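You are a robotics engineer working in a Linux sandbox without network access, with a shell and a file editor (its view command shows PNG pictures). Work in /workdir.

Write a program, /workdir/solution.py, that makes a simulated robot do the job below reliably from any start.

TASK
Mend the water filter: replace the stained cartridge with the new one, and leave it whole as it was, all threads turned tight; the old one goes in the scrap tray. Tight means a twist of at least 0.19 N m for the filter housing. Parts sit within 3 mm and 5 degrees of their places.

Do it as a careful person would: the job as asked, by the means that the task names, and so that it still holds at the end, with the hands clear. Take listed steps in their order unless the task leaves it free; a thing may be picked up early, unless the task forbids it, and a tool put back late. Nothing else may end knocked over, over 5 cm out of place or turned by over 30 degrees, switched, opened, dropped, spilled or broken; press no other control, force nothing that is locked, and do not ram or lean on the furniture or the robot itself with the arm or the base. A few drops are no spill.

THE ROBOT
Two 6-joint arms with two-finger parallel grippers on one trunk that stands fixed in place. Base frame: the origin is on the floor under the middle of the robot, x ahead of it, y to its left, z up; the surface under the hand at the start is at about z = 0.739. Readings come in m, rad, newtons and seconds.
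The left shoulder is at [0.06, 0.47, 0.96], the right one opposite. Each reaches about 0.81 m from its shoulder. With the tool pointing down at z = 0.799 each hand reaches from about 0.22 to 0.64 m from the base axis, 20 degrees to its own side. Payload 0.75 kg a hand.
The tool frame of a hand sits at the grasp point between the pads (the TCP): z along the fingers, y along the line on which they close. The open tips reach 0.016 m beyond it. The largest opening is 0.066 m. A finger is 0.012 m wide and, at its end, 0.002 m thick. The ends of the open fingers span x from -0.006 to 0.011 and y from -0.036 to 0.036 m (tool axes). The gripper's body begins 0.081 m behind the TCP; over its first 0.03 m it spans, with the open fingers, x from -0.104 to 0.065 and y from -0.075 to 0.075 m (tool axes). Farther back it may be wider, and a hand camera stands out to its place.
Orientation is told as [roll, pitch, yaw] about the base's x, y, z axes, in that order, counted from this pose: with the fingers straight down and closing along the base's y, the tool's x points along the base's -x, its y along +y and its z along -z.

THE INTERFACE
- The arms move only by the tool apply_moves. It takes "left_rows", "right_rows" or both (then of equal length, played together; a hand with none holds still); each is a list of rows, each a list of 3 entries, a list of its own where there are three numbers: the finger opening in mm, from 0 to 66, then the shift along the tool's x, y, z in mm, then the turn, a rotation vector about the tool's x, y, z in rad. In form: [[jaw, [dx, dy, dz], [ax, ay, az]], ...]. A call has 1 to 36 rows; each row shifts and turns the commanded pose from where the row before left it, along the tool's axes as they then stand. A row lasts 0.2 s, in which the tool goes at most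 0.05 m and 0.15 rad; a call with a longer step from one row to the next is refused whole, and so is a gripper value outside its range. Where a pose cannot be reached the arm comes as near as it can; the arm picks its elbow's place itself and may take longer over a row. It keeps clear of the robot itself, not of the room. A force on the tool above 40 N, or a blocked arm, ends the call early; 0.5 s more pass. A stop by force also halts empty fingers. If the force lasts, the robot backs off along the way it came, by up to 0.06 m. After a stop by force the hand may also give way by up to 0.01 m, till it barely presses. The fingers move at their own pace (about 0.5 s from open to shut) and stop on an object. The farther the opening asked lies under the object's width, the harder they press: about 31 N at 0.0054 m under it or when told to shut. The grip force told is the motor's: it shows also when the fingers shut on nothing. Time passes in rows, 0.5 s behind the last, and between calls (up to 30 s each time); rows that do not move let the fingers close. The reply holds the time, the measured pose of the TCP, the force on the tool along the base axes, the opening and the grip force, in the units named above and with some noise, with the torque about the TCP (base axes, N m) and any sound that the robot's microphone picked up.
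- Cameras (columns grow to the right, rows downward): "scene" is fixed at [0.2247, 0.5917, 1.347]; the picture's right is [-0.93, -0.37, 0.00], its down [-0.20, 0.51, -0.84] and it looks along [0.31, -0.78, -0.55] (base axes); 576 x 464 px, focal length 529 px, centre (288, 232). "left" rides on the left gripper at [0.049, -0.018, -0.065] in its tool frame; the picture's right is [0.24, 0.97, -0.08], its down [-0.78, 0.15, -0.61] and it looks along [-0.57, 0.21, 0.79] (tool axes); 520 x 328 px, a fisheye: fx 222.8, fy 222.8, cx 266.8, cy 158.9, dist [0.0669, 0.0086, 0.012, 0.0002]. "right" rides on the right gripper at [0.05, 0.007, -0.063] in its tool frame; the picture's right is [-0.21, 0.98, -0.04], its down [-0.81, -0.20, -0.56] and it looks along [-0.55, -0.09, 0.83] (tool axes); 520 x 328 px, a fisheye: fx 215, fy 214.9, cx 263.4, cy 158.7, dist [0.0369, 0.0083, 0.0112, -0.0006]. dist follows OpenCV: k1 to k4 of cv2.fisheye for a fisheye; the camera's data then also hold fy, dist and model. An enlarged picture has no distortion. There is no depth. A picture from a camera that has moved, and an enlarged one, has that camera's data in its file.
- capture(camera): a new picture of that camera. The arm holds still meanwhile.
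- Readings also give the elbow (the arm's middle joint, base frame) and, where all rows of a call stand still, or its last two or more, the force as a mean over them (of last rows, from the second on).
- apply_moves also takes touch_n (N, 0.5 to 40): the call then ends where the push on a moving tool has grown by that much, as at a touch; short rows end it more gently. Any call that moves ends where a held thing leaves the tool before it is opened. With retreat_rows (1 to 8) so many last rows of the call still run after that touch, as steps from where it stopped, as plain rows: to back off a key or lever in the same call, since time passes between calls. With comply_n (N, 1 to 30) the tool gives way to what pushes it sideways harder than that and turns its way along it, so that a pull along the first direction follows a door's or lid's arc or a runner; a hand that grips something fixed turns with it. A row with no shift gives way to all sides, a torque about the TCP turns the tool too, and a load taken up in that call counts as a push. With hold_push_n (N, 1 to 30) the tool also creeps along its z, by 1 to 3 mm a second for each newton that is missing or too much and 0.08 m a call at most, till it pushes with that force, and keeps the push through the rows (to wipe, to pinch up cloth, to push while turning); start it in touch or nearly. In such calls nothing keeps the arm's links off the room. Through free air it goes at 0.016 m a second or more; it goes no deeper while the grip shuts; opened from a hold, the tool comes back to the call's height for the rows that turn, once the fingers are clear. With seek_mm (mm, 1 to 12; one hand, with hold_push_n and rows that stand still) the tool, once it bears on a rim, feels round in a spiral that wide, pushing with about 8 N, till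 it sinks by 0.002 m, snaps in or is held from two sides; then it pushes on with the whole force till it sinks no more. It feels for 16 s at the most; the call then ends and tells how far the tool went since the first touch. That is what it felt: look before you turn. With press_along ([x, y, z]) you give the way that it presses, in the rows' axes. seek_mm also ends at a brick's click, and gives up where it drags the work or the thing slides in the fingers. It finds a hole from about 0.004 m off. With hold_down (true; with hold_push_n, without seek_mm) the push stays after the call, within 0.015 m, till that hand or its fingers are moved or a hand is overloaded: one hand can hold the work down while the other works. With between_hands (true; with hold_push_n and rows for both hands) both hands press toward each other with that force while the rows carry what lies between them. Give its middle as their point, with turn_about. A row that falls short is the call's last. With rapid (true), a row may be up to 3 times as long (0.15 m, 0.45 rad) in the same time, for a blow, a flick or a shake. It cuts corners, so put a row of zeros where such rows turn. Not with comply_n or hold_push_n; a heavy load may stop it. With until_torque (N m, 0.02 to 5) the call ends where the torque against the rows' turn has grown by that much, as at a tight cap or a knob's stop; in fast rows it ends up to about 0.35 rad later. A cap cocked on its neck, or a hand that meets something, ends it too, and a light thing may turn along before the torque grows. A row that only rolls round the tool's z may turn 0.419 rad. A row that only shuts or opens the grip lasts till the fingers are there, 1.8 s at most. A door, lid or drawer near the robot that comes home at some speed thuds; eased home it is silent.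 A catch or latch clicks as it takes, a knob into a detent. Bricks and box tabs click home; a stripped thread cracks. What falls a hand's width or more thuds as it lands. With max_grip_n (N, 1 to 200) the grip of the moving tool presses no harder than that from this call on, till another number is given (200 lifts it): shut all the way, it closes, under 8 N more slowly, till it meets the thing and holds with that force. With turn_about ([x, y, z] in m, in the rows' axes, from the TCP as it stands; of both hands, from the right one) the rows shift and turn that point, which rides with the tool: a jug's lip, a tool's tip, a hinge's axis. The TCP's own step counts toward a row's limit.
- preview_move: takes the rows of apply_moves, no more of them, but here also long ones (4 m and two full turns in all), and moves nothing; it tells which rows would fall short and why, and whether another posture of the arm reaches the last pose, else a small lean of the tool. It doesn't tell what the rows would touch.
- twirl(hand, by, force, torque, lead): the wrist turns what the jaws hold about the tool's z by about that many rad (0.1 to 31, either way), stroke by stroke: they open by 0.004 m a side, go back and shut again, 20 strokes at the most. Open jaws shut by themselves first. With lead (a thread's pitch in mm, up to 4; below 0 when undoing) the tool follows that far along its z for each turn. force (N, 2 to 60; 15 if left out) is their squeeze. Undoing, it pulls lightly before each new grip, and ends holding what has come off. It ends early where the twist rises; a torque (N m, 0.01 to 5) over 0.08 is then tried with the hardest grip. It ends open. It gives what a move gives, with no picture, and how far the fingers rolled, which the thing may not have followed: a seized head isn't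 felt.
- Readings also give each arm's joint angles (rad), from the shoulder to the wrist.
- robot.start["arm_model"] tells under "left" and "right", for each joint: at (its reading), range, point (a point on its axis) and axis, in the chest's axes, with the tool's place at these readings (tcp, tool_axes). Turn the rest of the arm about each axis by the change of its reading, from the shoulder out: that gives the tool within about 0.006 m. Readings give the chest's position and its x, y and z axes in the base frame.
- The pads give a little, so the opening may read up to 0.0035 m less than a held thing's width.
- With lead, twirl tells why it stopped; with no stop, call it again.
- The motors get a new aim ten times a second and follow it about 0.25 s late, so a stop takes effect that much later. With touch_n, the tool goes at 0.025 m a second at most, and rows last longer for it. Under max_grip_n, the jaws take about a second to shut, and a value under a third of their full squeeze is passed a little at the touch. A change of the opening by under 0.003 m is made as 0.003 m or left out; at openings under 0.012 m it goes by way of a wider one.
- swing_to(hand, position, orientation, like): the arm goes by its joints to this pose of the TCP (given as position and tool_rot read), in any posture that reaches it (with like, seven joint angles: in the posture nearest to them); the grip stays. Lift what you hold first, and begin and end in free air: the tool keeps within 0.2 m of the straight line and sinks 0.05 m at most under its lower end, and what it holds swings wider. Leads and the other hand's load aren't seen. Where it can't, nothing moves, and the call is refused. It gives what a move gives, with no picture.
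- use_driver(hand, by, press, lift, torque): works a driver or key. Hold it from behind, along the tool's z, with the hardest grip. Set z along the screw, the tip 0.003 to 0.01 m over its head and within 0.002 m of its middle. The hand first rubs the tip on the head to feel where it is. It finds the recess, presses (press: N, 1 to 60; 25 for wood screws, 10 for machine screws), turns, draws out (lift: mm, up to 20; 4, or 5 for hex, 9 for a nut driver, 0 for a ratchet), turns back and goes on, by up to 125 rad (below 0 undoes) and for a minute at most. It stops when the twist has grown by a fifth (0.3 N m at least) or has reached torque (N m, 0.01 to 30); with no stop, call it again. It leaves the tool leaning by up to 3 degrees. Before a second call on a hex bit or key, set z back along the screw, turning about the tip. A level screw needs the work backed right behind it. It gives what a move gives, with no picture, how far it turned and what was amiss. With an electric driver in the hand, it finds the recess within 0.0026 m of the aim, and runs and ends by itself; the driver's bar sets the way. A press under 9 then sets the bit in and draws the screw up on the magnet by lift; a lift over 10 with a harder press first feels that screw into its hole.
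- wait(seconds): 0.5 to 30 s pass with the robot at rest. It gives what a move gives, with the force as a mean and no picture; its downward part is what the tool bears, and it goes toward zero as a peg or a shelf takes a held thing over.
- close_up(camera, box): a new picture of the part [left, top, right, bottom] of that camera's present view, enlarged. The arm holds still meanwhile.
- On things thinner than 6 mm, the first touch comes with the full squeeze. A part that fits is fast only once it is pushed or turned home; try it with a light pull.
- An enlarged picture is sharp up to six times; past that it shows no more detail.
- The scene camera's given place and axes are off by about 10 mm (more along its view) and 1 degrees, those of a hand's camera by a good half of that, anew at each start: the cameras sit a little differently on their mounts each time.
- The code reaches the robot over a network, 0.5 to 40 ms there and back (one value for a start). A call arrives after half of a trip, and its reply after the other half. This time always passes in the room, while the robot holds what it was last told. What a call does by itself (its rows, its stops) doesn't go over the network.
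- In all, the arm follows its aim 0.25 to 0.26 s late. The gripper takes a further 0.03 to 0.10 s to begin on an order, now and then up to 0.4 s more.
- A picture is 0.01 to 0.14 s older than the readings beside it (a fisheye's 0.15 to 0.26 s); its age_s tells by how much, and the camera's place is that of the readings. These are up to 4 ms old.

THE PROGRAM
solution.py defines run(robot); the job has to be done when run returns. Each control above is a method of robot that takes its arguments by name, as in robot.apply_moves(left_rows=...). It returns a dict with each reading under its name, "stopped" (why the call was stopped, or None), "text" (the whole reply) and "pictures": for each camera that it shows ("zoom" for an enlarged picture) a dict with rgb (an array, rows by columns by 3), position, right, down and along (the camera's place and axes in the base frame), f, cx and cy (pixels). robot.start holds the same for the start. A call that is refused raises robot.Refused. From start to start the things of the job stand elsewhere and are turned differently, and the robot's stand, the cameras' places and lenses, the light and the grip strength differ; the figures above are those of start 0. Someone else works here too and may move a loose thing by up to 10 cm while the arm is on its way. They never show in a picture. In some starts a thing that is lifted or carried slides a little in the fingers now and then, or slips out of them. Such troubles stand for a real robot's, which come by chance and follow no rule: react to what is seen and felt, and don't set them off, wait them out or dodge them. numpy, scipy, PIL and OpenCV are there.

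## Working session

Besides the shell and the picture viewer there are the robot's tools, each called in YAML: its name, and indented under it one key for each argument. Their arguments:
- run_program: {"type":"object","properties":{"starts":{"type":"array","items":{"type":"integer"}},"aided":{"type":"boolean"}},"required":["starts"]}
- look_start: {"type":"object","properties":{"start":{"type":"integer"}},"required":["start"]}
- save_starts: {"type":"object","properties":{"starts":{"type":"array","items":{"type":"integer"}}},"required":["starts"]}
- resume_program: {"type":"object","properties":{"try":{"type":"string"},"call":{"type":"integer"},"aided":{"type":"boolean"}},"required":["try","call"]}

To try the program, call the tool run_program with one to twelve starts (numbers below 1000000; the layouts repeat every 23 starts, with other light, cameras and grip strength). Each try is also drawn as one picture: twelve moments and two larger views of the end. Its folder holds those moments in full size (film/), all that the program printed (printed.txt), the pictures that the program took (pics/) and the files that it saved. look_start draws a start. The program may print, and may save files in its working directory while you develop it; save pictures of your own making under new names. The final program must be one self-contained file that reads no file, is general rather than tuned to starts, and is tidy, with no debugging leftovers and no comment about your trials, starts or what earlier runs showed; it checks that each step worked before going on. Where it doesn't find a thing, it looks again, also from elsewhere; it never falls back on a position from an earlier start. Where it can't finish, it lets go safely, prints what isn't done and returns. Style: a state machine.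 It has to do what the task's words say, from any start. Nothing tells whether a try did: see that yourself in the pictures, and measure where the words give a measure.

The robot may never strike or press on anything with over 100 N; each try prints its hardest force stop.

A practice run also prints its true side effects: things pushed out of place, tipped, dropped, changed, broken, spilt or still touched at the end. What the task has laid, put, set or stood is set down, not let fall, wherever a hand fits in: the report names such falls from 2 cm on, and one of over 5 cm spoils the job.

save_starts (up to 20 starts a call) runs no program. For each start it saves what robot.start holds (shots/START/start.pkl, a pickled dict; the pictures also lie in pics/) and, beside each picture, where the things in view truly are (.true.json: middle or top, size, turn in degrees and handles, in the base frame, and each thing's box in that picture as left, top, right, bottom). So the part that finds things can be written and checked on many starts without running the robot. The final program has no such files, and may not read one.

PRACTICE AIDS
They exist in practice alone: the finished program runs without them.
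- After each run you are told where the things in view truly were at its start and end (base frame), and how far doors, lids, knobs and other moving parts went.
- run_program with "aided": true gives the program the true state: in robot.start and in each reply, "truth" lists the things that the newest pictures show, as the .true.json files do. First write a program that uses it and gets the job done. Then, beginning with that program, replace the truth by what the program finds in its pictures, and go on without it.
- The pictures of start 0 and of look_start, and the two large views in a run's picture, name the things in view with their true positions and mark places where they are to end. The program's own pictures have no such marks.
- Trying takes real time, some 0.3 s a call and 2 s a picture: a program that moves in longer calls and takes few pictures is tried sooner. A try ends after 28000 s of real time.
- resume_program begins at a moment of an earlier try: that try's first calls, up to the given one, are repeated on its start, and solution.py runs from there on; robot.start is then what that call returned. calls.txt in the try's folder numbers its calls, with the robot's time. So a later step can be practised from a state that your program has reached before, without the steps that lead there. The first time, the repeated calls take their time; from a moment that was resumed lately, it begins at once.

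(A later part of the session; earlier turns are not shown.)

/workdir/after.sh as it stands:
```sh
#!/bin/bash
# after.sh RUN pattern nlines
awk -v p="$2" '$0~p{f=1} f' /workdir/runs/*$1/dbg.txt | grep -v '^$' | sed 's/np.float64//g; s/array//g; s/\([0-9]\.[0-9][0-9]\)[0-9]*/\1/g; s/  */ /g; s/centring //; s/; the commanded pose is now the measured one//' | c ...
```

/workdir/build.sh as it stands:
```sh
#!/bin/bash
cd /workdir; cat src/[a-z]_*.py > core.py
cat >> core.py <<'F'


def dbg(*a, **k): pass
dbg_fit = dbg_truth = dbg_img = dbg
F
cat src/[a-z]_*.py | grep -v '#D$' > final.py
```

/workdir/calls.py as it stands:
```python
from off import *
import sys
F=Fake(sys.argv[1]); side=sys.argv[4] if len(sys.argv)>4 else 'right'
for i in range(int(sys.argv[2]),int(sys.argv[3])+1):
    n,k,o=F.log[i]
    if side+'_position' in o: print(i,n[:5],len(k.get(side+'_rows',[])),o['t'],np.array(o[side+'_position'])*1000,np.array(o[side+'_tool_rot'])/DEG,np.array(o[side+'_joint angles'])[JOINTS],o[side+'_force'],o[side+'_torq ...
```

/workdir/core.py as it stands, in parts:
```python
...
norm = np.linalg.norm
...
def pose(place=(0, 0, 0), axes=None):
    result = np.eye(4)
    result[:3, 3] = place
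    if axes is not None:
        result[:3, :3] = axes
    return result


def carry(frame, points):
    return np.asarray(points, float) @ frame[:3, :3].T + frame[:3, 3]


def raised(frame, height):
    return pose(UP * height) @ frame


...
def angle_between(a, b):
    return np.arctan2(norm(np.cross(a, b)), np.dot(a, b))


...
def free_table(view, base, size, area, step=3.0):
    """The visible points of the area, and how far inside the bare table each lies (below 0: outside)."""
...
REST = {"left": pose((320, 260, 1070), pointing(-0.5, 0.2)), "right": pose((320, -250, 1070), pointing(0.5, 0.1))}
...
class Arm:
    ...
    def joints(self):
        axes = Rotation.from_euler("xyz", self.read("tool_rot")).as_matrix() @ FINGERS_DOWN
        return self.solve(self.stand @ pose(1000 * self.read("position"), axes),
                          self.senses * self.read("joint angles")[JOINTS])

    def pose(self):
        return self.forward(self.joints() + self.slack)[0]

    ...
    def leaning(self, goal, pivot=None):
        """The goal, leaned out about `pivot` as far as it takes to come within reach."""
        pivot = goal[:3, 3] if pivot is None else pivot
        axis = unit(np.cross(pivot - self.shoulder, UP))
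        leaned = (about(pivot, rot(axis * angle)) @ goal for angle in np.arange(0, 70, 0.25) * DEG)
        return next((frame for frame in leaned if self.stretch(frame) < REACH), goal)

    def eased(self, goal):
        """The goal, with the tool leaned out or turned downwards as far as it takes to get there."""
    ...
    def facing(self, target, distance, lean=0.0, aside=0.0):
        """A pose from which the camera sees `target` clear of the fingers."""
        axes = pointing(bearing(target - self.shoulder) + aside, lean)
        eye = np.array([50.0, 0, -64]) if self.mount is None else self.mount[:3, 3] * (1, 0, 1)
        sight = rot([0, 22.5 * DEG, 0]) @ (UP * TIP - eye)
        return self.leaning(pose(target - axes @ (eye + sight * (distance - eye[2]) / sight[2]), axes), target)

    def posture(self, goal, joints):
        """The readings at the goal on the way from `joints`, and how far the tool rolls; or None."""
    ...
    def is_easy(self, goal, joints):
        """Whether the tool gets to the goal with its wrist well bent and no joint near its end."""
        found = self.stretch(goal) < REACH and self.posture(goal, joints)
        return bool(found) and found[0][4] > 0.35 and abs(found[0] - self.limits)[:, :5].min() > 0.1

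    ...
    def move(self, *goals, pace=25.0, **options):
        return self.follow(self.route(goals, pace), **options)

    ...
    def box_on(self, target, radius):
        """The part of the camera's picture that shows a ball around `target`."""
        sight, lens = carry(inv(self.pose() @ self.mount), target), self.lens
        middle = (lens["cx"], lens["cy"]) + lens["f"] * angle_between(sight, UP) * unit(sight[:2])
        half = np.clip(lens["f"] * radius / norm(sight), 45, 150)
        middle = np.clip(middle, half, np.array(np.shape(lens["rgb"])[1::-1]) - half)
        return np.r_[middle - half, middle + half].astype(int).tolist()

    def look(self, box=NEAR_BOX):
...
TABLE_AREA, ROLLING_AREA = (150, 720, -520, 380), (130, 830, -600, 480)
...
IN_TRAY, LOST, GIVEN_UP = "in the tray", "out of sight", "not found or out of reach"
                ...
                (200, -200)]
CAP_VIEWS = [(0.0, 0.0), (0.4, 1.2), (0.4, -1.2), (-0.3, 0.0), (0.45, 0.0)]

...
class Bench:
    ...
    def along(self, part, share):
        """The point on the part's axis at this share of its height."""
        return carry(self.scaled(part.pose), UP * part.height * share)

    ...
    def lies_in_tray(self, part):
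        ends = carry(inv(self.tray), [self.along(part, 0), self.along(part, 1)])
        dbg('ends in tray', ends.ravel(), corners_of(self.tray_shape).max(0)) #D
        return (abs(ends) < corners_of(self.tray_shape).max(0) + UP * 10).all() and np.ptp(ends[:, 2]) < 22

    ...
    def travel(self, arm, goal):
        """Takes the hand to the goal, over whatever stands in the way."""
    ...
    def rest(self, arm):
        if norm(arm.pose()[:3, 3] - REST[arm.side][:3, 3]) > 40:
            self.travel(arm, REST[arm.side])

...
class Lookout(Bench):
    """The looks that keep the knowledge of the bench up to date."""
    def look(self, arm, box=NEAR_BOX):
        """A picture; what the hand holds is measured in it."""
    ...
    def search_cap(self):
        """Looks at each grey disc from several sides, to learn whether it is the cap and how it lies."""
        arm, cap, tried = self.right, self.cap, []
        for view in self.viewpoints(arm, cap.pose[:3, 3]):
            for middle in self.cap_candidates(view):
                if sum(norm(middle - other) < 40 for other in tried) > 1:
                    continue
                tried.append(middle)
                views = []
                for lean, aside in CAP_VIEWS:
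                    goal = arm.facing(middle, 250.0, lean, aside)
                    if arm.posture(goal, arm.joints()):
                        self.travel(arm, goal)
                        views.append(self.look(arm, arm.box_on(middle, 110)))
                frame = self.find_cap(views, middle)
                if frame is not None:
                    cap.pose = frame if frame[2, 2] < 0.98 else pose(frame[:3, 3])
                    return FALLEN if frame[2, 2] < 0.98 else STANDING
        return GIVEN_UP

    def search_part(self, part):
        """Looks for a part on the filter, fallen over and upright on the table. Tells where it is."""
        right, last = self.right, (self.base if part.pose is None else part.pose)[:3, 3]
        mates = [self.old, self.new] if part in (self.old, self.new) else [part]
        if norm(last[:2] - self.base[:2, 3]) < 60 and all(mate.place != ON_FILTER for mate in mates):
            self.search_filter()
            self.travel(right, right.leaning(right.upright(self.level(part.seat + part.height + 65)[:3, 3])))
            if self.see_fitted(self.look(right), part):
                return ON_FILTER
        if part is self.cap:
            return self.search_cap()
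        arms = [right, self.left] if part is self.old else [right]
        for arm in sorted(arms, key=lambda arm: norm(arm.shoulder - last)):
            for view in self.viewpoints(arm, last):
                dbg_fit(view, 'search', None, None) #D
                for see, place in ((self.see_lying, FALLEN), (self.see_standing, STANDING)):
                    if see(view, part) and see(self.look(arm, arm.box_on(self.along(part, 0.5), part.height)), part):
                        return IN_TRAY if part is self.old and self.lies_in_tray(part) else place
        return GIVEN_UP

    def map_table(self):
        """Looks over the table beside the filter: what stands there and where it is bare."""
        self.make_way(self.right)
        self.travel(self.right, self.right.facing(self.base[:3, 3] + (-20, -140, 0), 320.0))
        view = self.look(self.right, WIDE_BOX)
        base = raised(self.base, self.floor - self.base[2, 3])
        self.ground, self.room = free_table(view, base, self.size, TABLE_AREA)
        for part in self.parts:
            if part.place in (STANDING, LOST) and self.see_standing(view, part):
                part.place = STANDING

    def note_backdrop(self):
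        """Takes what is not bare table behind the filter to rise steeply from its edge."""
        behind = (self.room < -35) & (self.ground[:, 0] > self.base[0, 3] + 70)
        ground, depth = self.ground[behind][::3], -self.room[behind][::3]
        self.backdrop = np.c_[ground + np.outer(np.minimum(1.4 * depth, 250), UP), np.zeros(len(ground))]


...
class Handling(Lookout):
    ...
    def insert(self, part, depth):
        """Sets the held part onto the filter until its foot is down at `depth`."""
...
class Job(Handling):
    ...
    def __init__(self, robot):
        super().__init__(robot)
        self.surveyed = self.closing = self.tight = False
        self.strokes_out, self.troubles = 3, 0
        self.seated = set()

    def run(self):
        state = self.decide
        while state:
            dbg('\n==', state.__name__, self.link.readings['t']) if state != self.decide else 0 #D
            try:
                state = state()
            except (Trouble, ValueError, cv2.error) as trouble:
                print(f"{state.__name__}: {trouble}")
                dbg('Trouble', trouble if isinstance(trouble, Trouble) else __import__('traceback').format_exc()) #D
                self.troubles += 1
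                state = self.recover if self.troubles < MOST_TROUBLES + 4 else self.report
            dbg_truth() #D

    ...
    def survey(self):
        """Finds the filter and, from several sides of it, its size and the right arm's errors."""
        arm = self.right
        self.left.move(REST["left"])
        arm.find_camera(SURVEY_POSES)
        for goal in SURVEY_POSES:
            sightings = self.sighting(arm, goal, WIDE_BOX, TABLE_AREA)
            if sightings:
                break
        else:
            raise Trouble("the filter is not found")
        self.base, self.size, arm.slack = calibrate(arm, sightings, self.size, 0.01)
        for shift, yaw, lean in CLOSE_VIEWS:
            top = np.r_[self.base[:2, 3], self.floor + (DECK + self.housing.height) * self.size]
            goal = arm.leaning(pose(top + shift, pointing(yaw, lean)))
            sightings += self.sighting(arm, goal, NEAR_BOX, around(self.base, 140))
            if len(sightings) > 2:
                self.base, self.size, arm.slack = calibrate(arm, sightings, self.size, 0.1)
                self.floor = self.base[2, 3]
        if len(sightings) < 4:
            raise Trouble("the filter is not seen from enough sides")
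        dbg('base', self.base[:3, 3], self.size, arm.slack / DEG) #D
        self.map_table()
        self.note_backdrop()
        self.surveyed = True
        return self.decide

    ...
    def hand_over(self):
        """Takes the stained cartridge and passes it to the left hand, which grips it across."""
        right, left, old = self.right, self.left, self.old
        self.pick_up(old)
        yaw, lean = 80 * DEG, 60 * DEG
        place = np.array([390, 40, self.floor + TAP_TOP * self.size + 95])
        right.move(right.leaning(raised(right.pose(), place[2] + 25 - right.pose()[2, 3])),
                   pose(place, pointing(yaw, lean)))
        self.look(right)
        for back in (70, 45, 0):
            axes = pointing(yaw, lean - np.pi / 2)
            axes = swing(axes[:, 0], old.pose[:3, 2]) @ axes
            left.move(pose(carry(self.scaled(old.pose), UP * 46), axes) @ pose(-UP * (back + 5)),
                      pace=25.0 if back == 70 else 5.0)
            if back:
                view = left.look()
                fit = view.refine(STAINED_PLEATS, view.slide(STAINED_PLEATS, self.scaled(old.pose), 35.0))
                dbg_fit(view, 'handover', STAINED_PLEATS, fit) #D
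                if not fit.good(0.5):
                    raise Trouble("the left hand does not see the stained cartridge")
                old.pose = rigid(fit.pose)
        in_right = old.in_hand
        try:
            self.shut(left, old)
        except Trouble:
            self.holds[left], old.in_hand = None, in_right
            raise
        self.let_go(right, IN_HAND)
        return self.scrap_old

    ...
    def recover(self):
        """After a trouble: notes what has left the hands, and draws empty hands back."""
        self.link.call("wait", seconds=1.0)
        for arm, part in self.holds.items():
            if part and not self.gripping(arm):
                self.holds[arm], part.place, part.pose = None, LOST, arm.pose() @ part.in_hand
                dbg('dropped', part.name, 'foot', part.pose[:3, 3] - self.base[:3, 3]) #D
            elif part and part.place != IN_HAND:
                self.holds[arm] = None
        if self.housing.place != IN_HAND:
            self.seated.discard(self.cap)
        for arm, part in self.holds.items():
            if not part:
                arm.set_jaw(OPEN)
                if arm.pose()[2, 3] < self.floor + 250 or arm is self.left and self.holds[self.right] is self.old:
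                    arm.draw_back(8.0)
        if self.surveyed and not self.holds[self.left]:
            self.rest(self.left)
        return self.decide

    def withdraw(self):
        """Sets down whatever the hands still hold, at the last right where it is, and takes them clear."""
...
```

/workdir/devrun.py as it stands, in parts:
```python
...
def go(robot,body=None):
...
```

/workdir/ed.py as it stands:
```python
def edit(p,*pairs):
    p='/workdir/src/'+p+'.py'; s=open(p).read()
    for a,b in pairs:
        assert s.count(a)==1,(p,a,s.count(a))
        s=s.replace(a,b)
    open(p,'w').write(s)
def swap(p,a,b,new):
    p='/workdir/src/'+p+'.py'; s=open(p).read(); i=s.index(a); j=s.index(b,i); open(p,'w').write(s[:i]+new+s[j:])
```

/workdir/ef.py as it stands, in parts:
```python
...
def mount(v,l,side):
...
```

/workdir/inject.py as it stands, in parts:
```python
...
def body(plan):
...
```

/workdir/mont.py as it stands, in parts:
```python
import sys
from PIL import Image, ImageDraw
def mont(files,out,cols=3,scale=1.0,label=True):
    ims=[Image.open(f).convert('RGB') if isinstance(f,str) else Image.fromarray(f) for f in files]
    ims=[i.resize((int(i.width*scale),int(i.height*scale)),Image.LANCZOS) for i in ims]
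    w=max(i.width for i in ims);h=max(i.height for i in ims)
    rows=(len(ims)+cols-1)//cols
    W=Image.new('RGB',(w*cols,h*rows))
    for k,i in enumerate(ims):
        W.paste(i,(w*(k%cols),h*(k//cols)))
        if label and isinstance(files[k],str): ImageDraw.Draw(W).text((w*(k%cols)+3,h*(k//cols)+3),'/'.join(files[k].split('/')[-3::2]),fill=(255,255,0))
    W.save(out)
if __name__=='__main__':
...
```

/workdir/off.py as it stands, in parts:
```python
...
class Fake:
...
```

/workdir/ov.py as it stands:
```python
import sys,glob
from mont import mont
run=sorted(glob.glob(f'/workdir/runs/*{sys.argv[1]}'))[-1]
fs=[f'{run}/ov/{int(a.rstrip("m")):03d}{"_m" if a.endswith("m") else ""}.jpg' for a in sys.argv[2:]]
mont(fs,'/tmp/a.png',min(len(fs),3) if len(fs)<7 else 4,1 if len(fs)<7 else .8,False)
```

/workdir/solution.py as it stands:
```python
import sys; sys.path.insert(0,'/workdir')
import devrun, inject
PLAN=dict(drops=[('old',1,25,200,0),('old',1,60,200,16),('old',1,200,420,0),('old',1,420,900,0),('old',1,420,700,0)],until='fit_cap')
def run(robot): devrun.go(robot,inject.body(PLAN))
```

```bash
cd /workdir && ./after.sh 032_start149 INJECTED 60 170; echo; ./after.sh 032_start166 INJECTED 70 170
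```

```text
Trouble INJECTED drop of old after 142 mm
 true stained cartridge [0.43, -0.11, 0.95] -99.0 5 [0.89, 1.01]
 true water filter [0.45, -0.05, 0.83] -100.0 0 [0.73, 0.93]
== recover 275.5
== hand_over 280.9
 pic 50 held stained cartridge [1. 0.75] [42 20] 
Trouble the right arm cannot reach [ 423. -88. 1043.]
== recover 281.9
== hand_over 287.3
 pic 51 held stained cartridge [1. 0.75] [42 20] 
Trouble the right arm cannot reach [ 423. -88. 1043.]
== recover 288.3
== hand_over 293.9
 pic 52 held stained cartridge [1. 0.75] [42 20] 
Trouble the right arm cannot reach [ 423. -88. 1043.]
== recover 294.9
== hand_over 300.3
 pic 53 held stained cartridge [1. 0.75] [42 20] 
Trouble the right arm cannot reach [ 423. -88. 1043.]
== recover 301.4
== hand_over 307.0
 pic 54 held stained cartridge [1. 0.75] [42 20] 
Trouble the right arm cannot reach [ 423. -88. 1043.]
== recover 308.0
== hand_over 313.4
 pic 55 held stained cartridge [1. 0.75] [42 20] 
Trouble the right arm cannot reach [ 423. -88. 1043.]
== recover 314.4
== hand_over 319.8
 pic 56 held stained cartridge [1. 0.75] [42 20] 
Trouble the right arm cannot reach [ 423. -88. 1043.]
== recover 320.8
== hand_over 326.4
 pic 57 held stained cartridge [1. 0.75] [42 20] 
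Trouble the right arm cannot reach [ 423. -88. 1043.]
== recover 327.4
== hand_over 333.0
 pic 58 held stained cartridge [1. 0.75] [42 20] 
Trouble the right arm cannot reach [ 423. -88. 1043.]
== recover 334.1
== hand_over 339.6
 pic 59 held stained cartridge [1. 0.7] [42 20] 
Trouble the right arm cannot reach [ 423. -88. 1043.]
== recover 340.7
== hand_over 346.1
 pic 60 held stained cartridge [1. 0.75] [42 20] 
Trouble the right arm cannot reach [ 423. -88. 1043.]
== recover 347.1
== hand_over 352.6
 pic 61 held stained cartridge [1. 0.75] [42 20] 
Trouble the right arm cannot reach [ 423. -88. 1043.]
== recover 353.6
== hand_over 359.5
 pic 62 held stained cartridge [1. 0.75] [42 20] 
Trouble the right arm cannot reach [ 423. -88. 1043.]
== recover 360.5
== hand_over 365.9
 pic 63 held stained cartridge [1. 0.75] [42 20] 
Trouble the right arm cannot reach [ 423. -88. 1043.]
== recover 367.0

Trouble INJECTED drop of old after 119 mm
 true stained cartridge [0.34, -0.25, 0.75] 123.0 90 [0.72, 0.77]
== recover 281.0
dropped stained cartridge foot [ 2.36 3.7 138.01]
== search 286.6
 pic 52 search filter [0. 0.99] [ 0 101] 
 pic 53 filter [0. 0.99] [ 0 143] 
 pic 53 top stained cartridgeFalse [0.1] [41] 
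 pic 53 top stained cartridgeFalse [0.09] [47] 
 pic 54 search NONE
 pic 54 lying stained cartridge [1. 0.89] [29 19] 
 pic 55 lying stained cartridge NONE
 pic 55 lying stained cartridge NONE
 pic 54 top stained cartridgeFalse [0.54] [28] 
 pic 54 top stained cartridgeTrue [1.] [18] 
 pic 56 top stained cartridgeFalse [0.45] [49] 
 pic 56 top stained cartridgeFalse [0.15] [53] 
 pic 56 top stained cartridgeFalse [0.14] [66] 
 pic 56 top stained cartridgeFalse [0.17] [64] 
 pic 57 search NONE
 pic 57 lying stained cartridge [0.93 0.94] [28 17] 
 pic 58 lying stained cartridge NONE
 pic 58 lying stained cartridge NONE
 pic 57 top stained cartridgeFalse [0.96] [27] 
 pic 57 top stained cartridgeFalse [0.43] [28] 
 pic 57 top stained cartridgeFalse [0.11] [27] 
 pic 57 top stained cartridgeFalse [0.15] [27] 
 pic 59 search NONE
 pic 59 lying stained cartridge [0.96 0.93] [28 14] 
 pic 60 lying stained cartridge NONE
 pic 60 lying stained cartridge NONE
 pic 59 top stained cartridgeFalse [0.57] [28] 
 pic 59 top stained cartridgeFalse [0.41] [27] 
 pic 61 search NONE
 pic 61 lying stained cartridge NONE
 pic 61 lying stained cartridge NONE
 pic 61 top stained cartridgeFalse [0.48] [27] 
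 pic 61 top stained cartridgeTrue [0.89] [27] 
 pic 62 top stained cartridgeTrue [0.89] [44] 
ends in tray [-304.21 -202.62 0. -304.21 -202.62 115.89] [81.58 58.25 35. ]
found stained cartridge standing on the table (([705.44, -59.22, 790.29]), ([0., 0., 1.]))
 true cap [0.33, -0.34, 0.74] -117.0 0 [0.73, 0.75]
== hand_over 320.7
 pic 63 top stained cartridgeFalse [0.3] [61] 
Trouble the stained cartridge is not seen where it was
== recover 326.4
== search 332.1
 pic 64 search NONE
 pic 64 lying stained cartridge NONE
 pic 64 top stained cartridgeFalse [0.41] [27] 
 pic 64 top stained cartridgeFalse [0.3] [27] 
 pic 64 top stained cartridgeFalse [0.46] [26] 
 pic 65 search NONE
 pic 65 lying stained cartridge NONE
 pic 65 top stained cartridgeFalse [0.37] [27] 
 pic 65 top stained cartridgeFalse [0.33] [27] 
 pic 65 top stained cartridgeFalse [0.46] [24] 
 pic 66 search NONE
 pic 66 lying stained cartridge NONE
 pic 66 top stained cartridgeFalse [0.52] [27] 
 pic 66 top stained cartridgeFalse [0.33] [27] 
 pic 67 search NONE
 pic 67 lying stained cartridge NONE
 pic 67 top stained cartridgeFalse [0.31] [26] 
 pic 67 top stained cartridgeFalse [0.48] [27] 
 pic 67 top stained cartridgeFalse [0.3] [27] 
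 pic 67 top stained cartridgeFalse [0.11] [28] 
 pic 68 search NONE
 pic 68 lying stained cartridge NONE
 pic 68 top stained cartridgeFalse [0.37] [27] 
```

```bash
cd /workdir && python3 ov.py 032_start166 54 55 58 60 62 63; python3 calls.py 032_start149 205 222 right | cut -c1-220
```

```text
205 apply 9 274.6 [434.5 -97.1 997.1] [-4.93  8.59 45.09] [ 0.81  0.95  0.26 -0.09  2.09 -0.02] [-1.8, -1.3, -1.7] [0.11, -0.02, 0.02] 0.0399 23.0
206 apply 2 275.5 [434.5 -97.2 997.4] [-4.93  8.59 45.09] [ 0.81  0.95  0.25 -0.09  2.09 -0.02] [-0.9, -1.1, -2.0] [0.07, -0.08, -0.04] 0.0399 23.6
207 wait 0 277.0 [434.5 -97.2 997.4] [-4.93  8.59 45.09] [ 0.81  0.95  0.25 -0.09  2.09 -0.02] [-1.5, -2.0, -1.1] [0.07, -0.06, 0.02] 0.0399 23.3
208 apply 0 278.0 [434.5 -97.2 997.4] [-4.93  8.59 45.09] [ 0.81  0.95  0.25 -0.09  2.09 -0.02] [-1.8, -2.7, -0.9] [0.06, 0.01, 0.02] 0.0399 23.2
209 apply 0 279.9 [434.5 -97.1 997.3] [-4.93  8.71 45.09] [ 0.81  0.96  0.23 -0.09  2.1  -0.02] [-1.9, -1.5, 0.2] [0.11, -0.06, 0.03] 0.0399 23.3
210 apply 0 280.9 [434.5 -97.1 997.3] [-4.93  8.71 45.09] [ 0.81  0.96  0.23 -0.09  2.1  -0.02] [-0.5, -0.7, -0.5] [0.08, -0.06, -0.03] 0.0399 23.5
211 wait 0 281.9 [434.5 -97.1 997.3] [-4.93  8.71 45.09] [ 0.81  0.96  0.23 -0.09  2.1  -0.02] [-1.0, -0.5, -1.1] [0.09, -0.03, 0.02] 0.0399 24.3
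213 wait 0 283.5 [434.5 -97.1 997.3] [-4.93  8.71 45.09] [ 0.81  0.96  0.23 -0.09  2.1  -0.02] [-1.3, -1.4, -0.5] [0.14, -0.04, -0.01] 0.0399 23.4
214 apply 0 284.4 [434.5 -97.1 997.3] [-4.93  8.71 45.09] [ 0.81  0.96  0.23 -0.09  2.1  -0.02] [-1.7, -1.2, -0.7] [0.11, -0.08, -0.01] 0.0399 23.7
215 apply 0 286.4 [434.5 -97.1 997.3] [-4.93  8.71 45.09] [ 0.81  0.96  0.23 -0.09  2.1  -0.02] [-1.4, -0.5, 0.0] [0.07, -0.08, 0.01] 0.0399 23.6
216 apply 0 287.3 [434.5 -97.1 997.3] [-4.93  8.71 45.09] [ 0.81  0.96  0.23 -0.09  2.1  -0.02] [-1.3, -0.4, -1.0] [0.06, -0.07, 0.02] 0.0399 23.7
217 wait 0 288.3 [434.5 -97.1 997.3] [-4.93  8.71 45.09] [ 0.81  0.96  0.23 -0.09  2.1  -0.02] [-1.4, -1.6, -0.7] [0.1, -0.06, -0.01] 0.0399 23.5
219 wait 0 289.9 [434.5 -97.1 997.3] [-4.93  8.71 45.09] [ 0.81  0.96  0.23 -0.09  2.1  -0.02] [-1.3, -0.8, -1.3] [0.11, -0.05, 0.01] 0.0399 23.6
220 apply 0 290.8 [434.5 -97.1 997.3] [-4.93  8.71 45.09] [ 0.81  0.96  0.23 -0.09  2.1  -0.02] [-0.9, -1.3, -0.6] [0.1, -0.04, 0.05] 0.0399 23.5
221 apply 0 292.8 [434.5 -97.1 997.3] [-4.93  8.71 45.09] [ 0.81  0.96  0.23 -0.09  2.1  -0.02] [-0.7, -1.4, -0.9] [0.1, -0.06, 0.0] 0.0399 23.6
222 apply 0 293.9 [434.5 -97.1 997.3] [-4.93  8.71 45.09] [ 0.81  0.96  0.23 -0.09  2.1  -0.02] [-1.4, -1.9, -0.3] [0.12, -0.03, 0.03] 0.0399 23.5
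```

View /tmp/a.png

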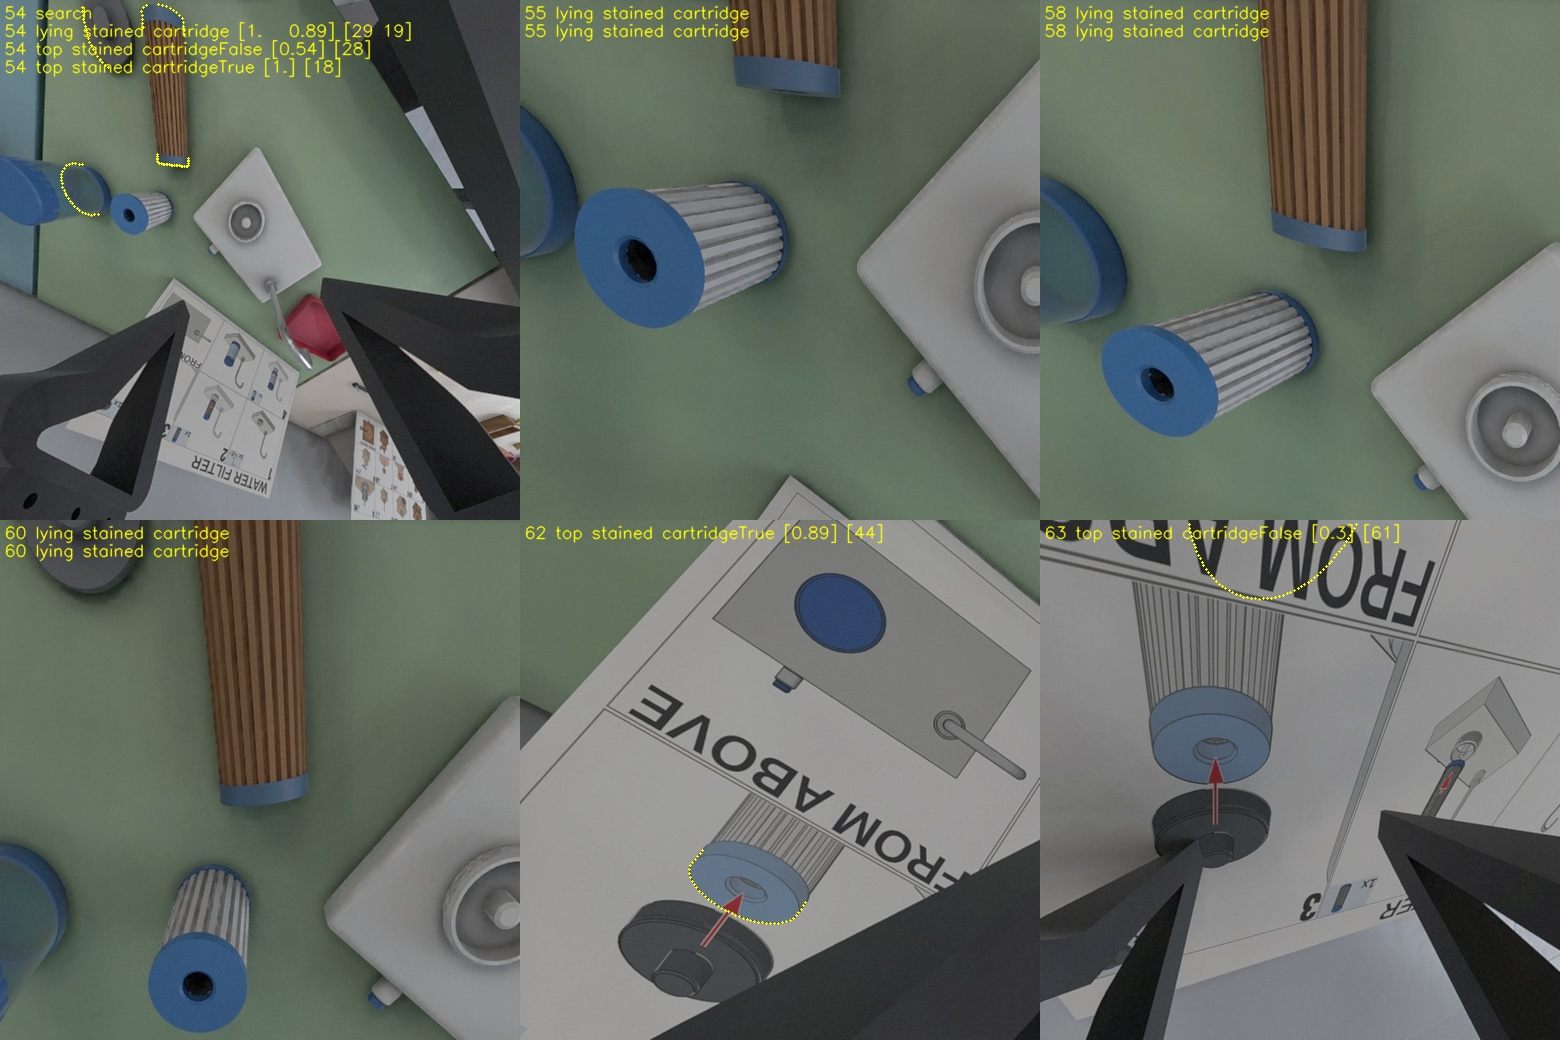

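```bash
cd /workdir && python3 - <<'E'
from ed import *
edit('f_cell',
('''                    if see(view, part) and see(self.look(arm, arm.box_on(self.along(part, 0.5), part.height)), part):
                        return IN_TRAY if part is self.old and self.lies_in_tray(part) else place
''','''                    if see(view, part) and see(self.second_look(arm, part), part):
                        return IN_TRAY if part is self.old and self.lies_in_tray(part) else place
'''),
('''    def search_part(self, part):''','''    def second_look(self, arm, part):
        """A picture of the part from another side, which tells it from its drawing on the leaflet."""
        middle, eye = self.along(part, 0.5), carry(arm.pose(), arm.mount[:3, 3])
        goals = [arm.facing(middle, 270.0, lean, aside) for lean, aside in SIDE_VIEWS]
        goals = [goal for goal in goals if arm.is_easy(goal, arm.joints())]
        apart = [goal for goal in goals if angle_between(eye - middle, carry(goal, arm.mount[:3, 3]) - middle) > 0.3]
        self.travel(arm, (apart + goals + [arm.pose()])[0])
        return self.look(arm, arm.box_on(middle, part.height))

    def search_part(self, part):'''),
('CAP_VIEWS = [','SIDE_VIEWS = ['),
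('in CAP_VIEWS:','in SIDE_VIEWS:'),
('''        self.ground, self.room = free_table(view, base, self.size, TABLE_AREA)
''','''        self.ground, self.room = free_table(view, base, self.size, TABLE_AREA)
        if self.housing.pose is None:
            self.note_backdrop()
'''))
edit('h_job',
('''        self.note_backdrop()
''',''),
('''        right.move(right.leaning(raised(right.pose(), place[2] + 25 - right.pose()[2, 3])),''',
 '''        right.move(right.eased(raised(right.pose(), place[2] + 25 - right.pose()[2, 3])),'''),
('''        self.seated = set()
''','''        self.seated, self.failed = set(), []
'''),
('''                self.troubles += 1
                state = self.recover''','''                self.troubles += 1
                self.failed.append(state)
                state = self.recover'''),
('''        """After a trouble: notes what has left the hands, and draws empty hands back."""
''','''        """After a trouble: notes what has left the hands, and draws empty hands back.

        A part with which the same step has failed twice is put down, to be gripped anew.
        """
'''),
('''            self.rest(self.left)
        return self.decide
''','''            self.rest(self.left)
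        twice = self.failed[-2:-1] == self.failed[-1:]
        return self.park if twice and self.holds[self.right] and not self.holds[self.left] else self.decide
'''))
E
./build.sh; cat > t2.py <<'E'
from off import *
F=Fake('032_start166'); B=Lookout(F)
for side in ('right','left'):
    A=getattr(B,side); A.mount=pose((50,7,-63)); j=A.posture(REST[side],A.joints())[0]
    for x in (250,330,430,530,630,700):
        print(side,x,[''.join('01'[A.is_easy(A.facing(np.array([x,y*(1 if side=='right' else -1),760.]),270.,l,a),j)] for l,a in SIDE_VIEWS) for y in (-480,-380,-280,-180,-80,20,120)])
E
python3 t2.py
```

```text
Traceback (most recent call last):
  File "/workdir/t2.py", line 6, in <module>
    print(side,x,[''.join('01'[A.is_easy(A.facing(np.array([x,y*(1 if side=='right' else -1),760.]),270.,l,a),j)] for l,a in SIDE_VIEWS) for y in (-480,-380,-280,-180,-80,20,120)])
                  ~~~~~~~^^^^^^^^^^^^^^^^^^^^^^^^^^^^^^^^^^^^^^^^^^^^^^^^^^^^^^^^^^^^^^^^^^^^^^^^^^^^^^^^^^^^^^^^^^^^^^^^^^^^^^^^^^^^^^^
  File "/workdir/t2.py", line 6, in <genexpr>
    print(side,x,[''.join('01'[A.is_easy(A.facing(np.array([x,y*(1 if side=='right' else -1),760.]),270.,l,a),j)] for l,a in SIDE_VIEWS) for y in (-480,-380,-280,-180,-80,20,120)])
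                          ~~~~^^^^^^^^^^^^^^^^^^^^^^^^^^^^^^^^^^^^^^^^^^^^^^^^^^^^^^^^^^^^^^^^^^^^^^^^^^^^^^^^^^^
TypeError: string indices must be integers, not 'numpy.bool'
```

```bash
cd /workdir && sed -i "s/'01'\[A.is_easy(\(.*\),j)\]/'01'[int(A.is_easy(\1,j))]/" t2.py && python3 t2.py
```

```text
right 250 ['11111', '11111', '11111', '11111', '11111', '11111', '11111']
right 330 ['11111', '11111', '11111', '11111', '11111', '11111', '11111']
right 430 ['11111', '11111', '11111', '11111', '11111', '11111', '11111']
right 530 ['11111', '11111', '11111', '11111', '11111', '11111', '11111']
right 630 ['11111', '11111', '11111', '11111', '11111', '11111', '11111']
right 700 ['11111', '11111', '11111', '11111', '11111', '11111', '11111']
left 250 ['11111', '11111', '11111', '11111', '11111', '11111', '11111']
left 330 ['11111', '11111', '11111', '11111', '11111', '11111', '11111']
left 430 ['11111', '11111', '11111', '11111', '11111', '11111', '11111']
left 530 ['11111', '11111', '11111', '11111', '11111', '11111', '11111']
left 630 ['11111', '11111', '11111', '11111', '11111', '11111', '11111']
left 700 ['11111', '11111', '11111', '11111', '11111', '11111', '11111']
```

```bash
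cd /workdir && python3 - <<'E'
from ed import *
swap('f_cell','    def second_look(','    def search_part(','''    def confirm(self, arm, view, part, see):
        """Whether the part is seen at the same place from another side, as its drawing on the leaflet is not."""
        middle = self.along(part, 0.5)
        goals = [arm.facing(middle, 270.0, lean, aside) for lean, aside in SIDE_VIEWS]
        for goal in goals:
            apart = angle_between(view.camera[:3, 3] - middle, carry(goal, arm.mount[:3, 3]) - middle)
            if apart > 0.3 and arm.is_easy(goal, arm.joints()):
                self.travel(arm, goal)
                found = see(self.look(arm, arm.box_on(middle, part.height)), part)
                return found and norm((self.along(part, 0.5) - middle)[:2]) < 30
        return False

''')
edit('f_cell',
('see(self.second_look(arm, part), part):','self.confirm(arm, view, part, see):'),
('''        goals = [arm.facing(middle, 270.0, lean, aside) for lean, aside in SIDE_VIEWS]
        for goal in goals:
''','''        for lean, aside in SIDE_VIEWS:
            goal = arm.facing(middle, 270.0, lean, aside)
'''),
('''    def map_table(self):
''','''    def map_table(self, with_backdrop=False):
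'''),
('if self.housing.pose is None:\n            self.note','if with_backdrop:\n            self.note'))
edit('h_job',('''        self.map_table()
        self.surveyed''','''        self.map_table(with_backdrop=True)
        self.surveyed'''))
E
./build.sh; cat > injsol.py <<'E'
import sys; sys.path.insert(0,'/workdir')
import devrun, inject
PLAN=dict(drops=[('old',1,100,200,0),('old',1,200,330,0),('old',1,330,560,0),('old',1,330,560,0)],until='fit_new')
def run(robot): devrun.go(robot,inject.body(PLAN))
E
cp injsol.py solution.py
```

```text
(no output)
```

run_program:
  starts: [166,167,168,169,170,171,172,184]
  aided: true

```text
start 166: the program ran to its end; ended at 286 s after 213 calls; force stops 0; side effects: wf old was dropped, not set down; picture: runs/033_start166/film.png
truly, at the start (base frame, m): new cartridge middle [0.459, -0.221, 0.79], turned 56.0 degrees; filter housing middle [0.382, -0.095, 0.839], turned -102.0 degrees; stained cartridge middle [0.382, -0.095, 0.826], turned -102.0 degrees; scrap top [0.443, 0.188, 0.735], turned -79.0 degrees; water filter middle [0.405, -0.033, 0.835], turned -102.0 degrees; scrap tray middle [0.443, 0.188, 0.748], turned -79.0 degrees; sample bag middle [0.568, -0.5, 0.818]
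truly, at the end (base frame, m): new cartridge middle [0.459, -0.221, 0.79], turned 56.0 degrees; centring cap middle [0.321, -0.322, 0.743], turned -120.0 degrees; filter housing middle [0.513, -0.326, 0.802], turned 88.0 degrees; stained cartridge middle [0.199, -0.031, 0.753], turned 3.0 degrees; scrap top [0.443, 0.188, 0.735], turned -79.0 degrees; water filter middle [0.405, -0.033, 0.835], turned -102.0 degrees; scrap tray middle [0.443, 0.188, 0.748], turned -79.0 degrees; sample bag middle [0.568, -0.5, 0.818]
hand_over: INJECTED drop of old after 255 mm
REACHED

start 167: the program ran to its end; ended at 359 s after 253 calls; force stops 0; side effects: none; picture: runs/033_start167/film.png
truly, at the start (base frame, m): new cartridge middle [0.42, -0.335, 0.789], turned -47.0 degrees; centring cap middle [0.458, -0.097, 0.879], turned -90.0 degrees; filter housing middle [0.458, -0.097, 0.834], turned -90.0 degrees; stained cartridge middle [0.458, -0.097, 0.822], turned -90.0 degrees; scrap top [0.62, 0.221, 0.74], turned -95.0 degrees; water filter middle [0.466, -0.037, 0.831], turned -90.0 degrees
truly, at the end (base frame, m): new cartridge middle [0.42, -0.335, 0.789], turned -47.0 degrees; centring cap middle [0.337, -0.204, 0.747], turned -89.0 degrees; filter housing middle [0.526, -0.254, 0.801], turned 113.0 degrees; stained cartridge middle [0.606, 0.214, 0.759], turned -5.0 degrees; scrap top [0.616, 0.222, 0.74], turned -96.0 degrees; scrap tray middle [0.616, 0.222, 0.753], turned -96.0 degrees; water filter middle [0.466, -0.037, 0.831], turned -90.0 degrees; leaflet middle [0.7, -0.127, 0.863], turned -76.0 degrees; thrust collar middle [0.431, 0.562, 0.741], turned -123.0 degrees
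scrap_old: INJECTED drop of old after 387 mm
REACHED

start 168: the program ran to its end; ended at 399 s after 300 calls; force stops 0; side effects: none; picture: runs/033_start168/film.png
truly, at the start (base frame, m): new cartridge middle [0.457, -0.209, 0.792], turned 117.0 degrees; filter housing middle [0.414, -0.119, 0.836], turned -86.0 degrees; stained cartridge middle [0.414, -0.119, 0.824], turned -86.0 degrees; scrap top [0.497, 0.196, 0.744], turned -82.0 degrees; water filter middle [0.417, -0.06, 0.833], turned -86.0 degrees; scrap tray middle [0.497, 0.196, 0.758], turned -82.0 degrees; sample bag middle [0.638, -0.553, 0.822]; caddy shelf middle [0.406, -0.603, 0.757], turned -115.0 degrees; leaflet middle [0.717, 0.037, 0.882], turned -83.0 degrees; top nut middle [0.438, 0.416, 0.749], turned -59.0 degrees
truly, at the end (base frame, m): new cartridge middle [0.457, -0.209, 0.792], turned 117.0 degrees; centring cap middle [0.342, -0.34, 0.751], turned -106.0 degrees; filter housing middle [0.534, -0.316, 0.803], turned 112.0 degrees; stained cartridge middle [0.494, 0.191, 0.764], turned 8.0 degrees; scrap top [0.497, 0.196, 0.744], turned -82.0 degrees; scrap tray middle [0.497, 0.196, 0.758], turned -82.0 degrees; top nut middle [0.438, 0.416, 0.749], turned -59.0 degrees; leaflet middle [0.717, 0.037, 0.882], turned -83.0 degrees; water filter middle [0.417, -0.06, 0.833], turned -86.0 degrees; crank grip middle [0.489, 0.497, 0.758], turned -96.0 degrees; crank middle [0.6, 0.483, 0.754], turned -72.0 degrees; thrust collar middle [0.413, 0.509, 0.745], turned -60.0 degrees
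take_housing: the right arm was stopped: stopped in row 6 (right hand): the held thing left the tool; the commanded pose is now the measured one
hand_over: INJECTED drop of old after 199 mm
REACHED

start 169: the program ran to its end; ended at 359 s after 251 calls; force stops 0; side effects: wf old was dropped, not set down; picture: runs/033_start169/film.png
truly, at the start (base frame, m): new cartridge middle [0.425, -0.164, 0.782], turned -61.0 degrees; filter housing middle [0.426, -0.069, 0.825], turned -107.0 degrees; stained cartridge middle [0.426, -0.069, 0.814], turned -107.0 degrees; scrap top [0.539, 0.22, 0.734], turned -95.0 degrees; water filter middle [0.451, -0.017, 0.822], turned -107.0 degrees; scrap tray middle [0.539, 0.22, 0.748], turned -95.0 degrees; sample bag middle [0.62, -0.496, 0.814]; caddy shelf middle [0.394, -0.573, 0.748], turned -107.0 degrees
truly, at the end (base frame, m): new cartridge middle [0.425, -0.164, 0.782], turned -61.0 degrees; centring cap middle [0.561, -0.289, 0.741], turned -137.0 degrees; filter housing middle [0.332, -0.277, 0.793], turned 98.0 degrees; stained cartridge middle [0.58, 0.203, 0.753], turned -5.0 degrees; scrap top [0.543, 0.219, 0.734], turned -95.0 degrees; scrap tray middle [0.543, 0.219, 0.748], turned -95.0 degrees; leaflet middle [0.727, 0.033, 0.863], turned -88.0 degrees; water filter middle [0.451, -0.017, 0.822], turned -107.0 degrees; top nut middle [0.425, 0.493, 0.74], turned -91.0 degrees; crank grip middle [0.494, 0.545, 0.749], turned -77.0 degrees
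scrap_old: INJECTED drop of old after 543 mm
REACHED

start 170: the program ran to its end; ended at 364 s after 273 calls; force stops 0; side effects: none; picture: runs/033_start170/film.png
truly, at the start (base frame, m): new cartridge middle [0.44, -0.335, 0.794], turned 145.0 degrees; filter housing middle [0.447, -0.127, 0.839], turned -110.0 degrees; stained cartridge middle [0.447, -0.127, 0.827], turned -110.0 degrees; scrap top [0.628, 0.116, 0.744], turned -100.0 degrees; water filter middle [0.475, -0.074, 0.836], turned -110.0 degrees; scrap tray middle [0.628, 0.116, 0.757], turned -100.0 degrees; sample bag middle [0.643, -0.587, 0.818]; caddy shelf middle [0.443, -0.663, 0.759], turned -96.0 degrees; leaflet middle [0.771, -0.22, 0.877], turned -80.0 degrees
truly, at the end (base frame, m): new cartridge middle [0.44, -0.335, 0.794], turned 145.0 degrees; centring cap middle [0.576, -0.401, 0.751], turned -144.0 degrees; filter housing middle [0.356, -0.263, 0.806], turned 108.0 degrees; stained cartridge middle [0.61, 0.119, 0.764], turned -9.0 degrees; scrap top [0.613, 0.123, 0.744], turned -99.0 degrees; scrap tray middle [0.613, 0.123, 0.757], turned -99.0 degrees; water filter middle [0.475, -0.074, 0.836], turned -110.0 degrees; top nut middle [0.543, 0.373, 0.749], turned -124.0 degrees; crank middle [0.718, 0.396, 0.755], turned -144.0 degrees; thrust collar middle [0.48, 0.457, 0.745], turned -79.0 degrees; crank grip middle [0.57, 0.486, 0.759], turned -103.0 degrees; leaflet middle [0.771, -0.22, 0.877], turned -80.0 degrees
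hand_over: INJECTED drop of old after 137 mm
REACHED

start 171: the program ran to its end; ended at 498 s after 337 calls; force stops 0; side effects: wf old on the floor; wf old was dropped, not set down; picture: runs/033_start171/film.png
truly, at the start (base frame, m): new cartridge middle [0.284, -0.213, 0.808], turned 32.0 degrees; filter housing middle [0.431, -0.064, 0.858], turned -99.0 degrees; stained cartridge middle [0.431, -0.064, 0.845], turned -99.0 degrees; scrap top [0.56, 0.241, 0.753], turned -102.0 degrees; water filter middle [0.45, -0.001, 0.854], turned -99.0 degrees; scrap tray middle [0.56, 0.241, 0.766], turned -102.0 degrees
truly, at the end (base frame, m): new cartridge middle [0.277, -0.215, 0.808], turned 29.0 degrees; centring cap middle [0.532, -0.215, 0.762], turned -118.0 degrees; filter housing middle [0.368, -0.295, 0.821], turned 103.0 degrees; stained cartridge middle [0.036, 0.36, 0.031], turned 68.0 degrees; scrap top [0.56, 0.241, 0.753], turned -102.0 degrees; leaflet middle [0.722, -0.092, 0.875], turned -90.0 degrees; water filter middle [0.45, -0.001, 0.854], turned -99.0 degrees; scrap tray middle [0.56, 0.241, 0.766], turned -102.0 degrees; thrust collar middle [0.402, 0.515, 0.755], turned -44.0 degrees; top nut middle [0.46, 0.528, 0.759], turned -44.0 degrees
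park: the right arm was stopped: stopped in row 18 (right hand): the held thing left the tool; the commanded pose is now the measured one
take_fallen: the right arm was stopped: stopped in row 8 (right hand): the held thing left the tool; the commanded pose is now the measured one
hand_over: INJECTED drop of old after 321 mm
REACHED

start 172: the program ran to its end; ended at 365 s after 264 calls; force stops 0; side effects: none; picture: runs/033_start172/film.png
truly, at the start (base frame, m): new cartridge middle [0.482, -0.308, 0.79], turned 85.0 degrees; filter housing middle [0.434, -0.108, 0.836], turned -100.0 degrees; stained cartridge middle [0.434, -0.108, 0.824], turned -100.0 degrees; scrap top [0.529, 0.176, 0.74], turned -83.0 degrees; water filter middle [0.452, -0.049, 0.833], turned -100.0 degrees; scrap tray middle [0.529, 0.176, 0.753], turned -83.0 degrees
truly, at the end (base frame, m): new cartridge middle [0.482, -0.308, 0.79], turned 85.0 degrees; centring cap middle [0.328, -0.338, 0.747], turned -116.0 degrees; filter housing middle [0.322, -0.005, 0.802], turned 142.0 degrees; stained cartridge middle [0.543, 0.179, 0.76], turned -175.0 degrees; scrap top [0.531, 0.177, 0.74], turned -84.0 degrees; scrap tray middle [0.531, 0.177, 0.753], turned -84.0 degrees; water filter middle [0.452, -0.049, 0.833], turned -100.0 degrees; top nut middle [0.468, 0.424, 0.746], turned -122.0 degrees; leaflet middle [0.752, -0.119, 0.872], turned -89.0 degrees; crank grip middle [0.516, 0.526, 0.753], turned -58.0 degrees; thrust collar middle [0.462, 0.515, 0.742], turned -46.0 degrees; burr shaft middle [0.58, 0.593, 0.821], turned -76.0 degrees
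hand_over: INJECTED drop of old after 303 mm
REACHED

start 184: the program ran to its end; ended at 407 s after 283 calls; force stops 0; side effects: none; picture: runs/033_start184/film.png
truly, at the start (base frame, m): new cartridge middle [0.537, -0.31, 0.793], turned -6.0 degrees; filter housing middle [0.458, -0.142, 0.838], turned -104.0 degrees; stained cartridge middle [0.458, -0.142, 0.826], turned -104.0 degrees; scrap top [0.566, 0.132, 0.743], turned -92.0 degrees; water filter middle [0.481, -0.087, 0.835], turned -104.0 degrees; scrap tray middle [0.566, 0.132, 0.757], turned -92.0 degrees
truly, at the end (base frame, m): new cartridge middle [0.537, -0.31, 0.793], turned -6.0 degrees; centring cap middle [0.37, -0.278, 0.75], turned -112.0 degrees; filter housing middle [0.467, -0.408, 0.804], turned 86.0 degrees; stained cartridge middle [0.548, 0.132, 0.763], turned -2.0 degrees; scrap top [0.566, 0.132, 0.743], turned -92.0 degrees; scrap tray middle [0.566, 0.132, 0.757], turned -92.0 degrees; leaflet middle [0.777, 0.004, 0.865], turned -92.0 degrees; water filter middle [0.481, -0.087, 0.835], turned -104.0 degrees; crank grip middle [0.603, 0.41, 0.757], turned -73.0 degrees; crank middle [0.66, 0.385, 0.754], turned -108.0 degrees; top nut middle [0.442, 0.422, 0.749], turned -125.0 degrees; thrust collar middle [0.505, 0.472, 0.745], turned -133.0 degrees; ring burr middle [0.433, 0.535, 0.75], turned -41.0 degrees
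scrap_old: INJECTED drop of old after 472 mm
scrap_old: the left arm was stopped: stopped in row 7 (left hand): the held thing left the tool; the commanded pose is now the measured one
REACHED
```

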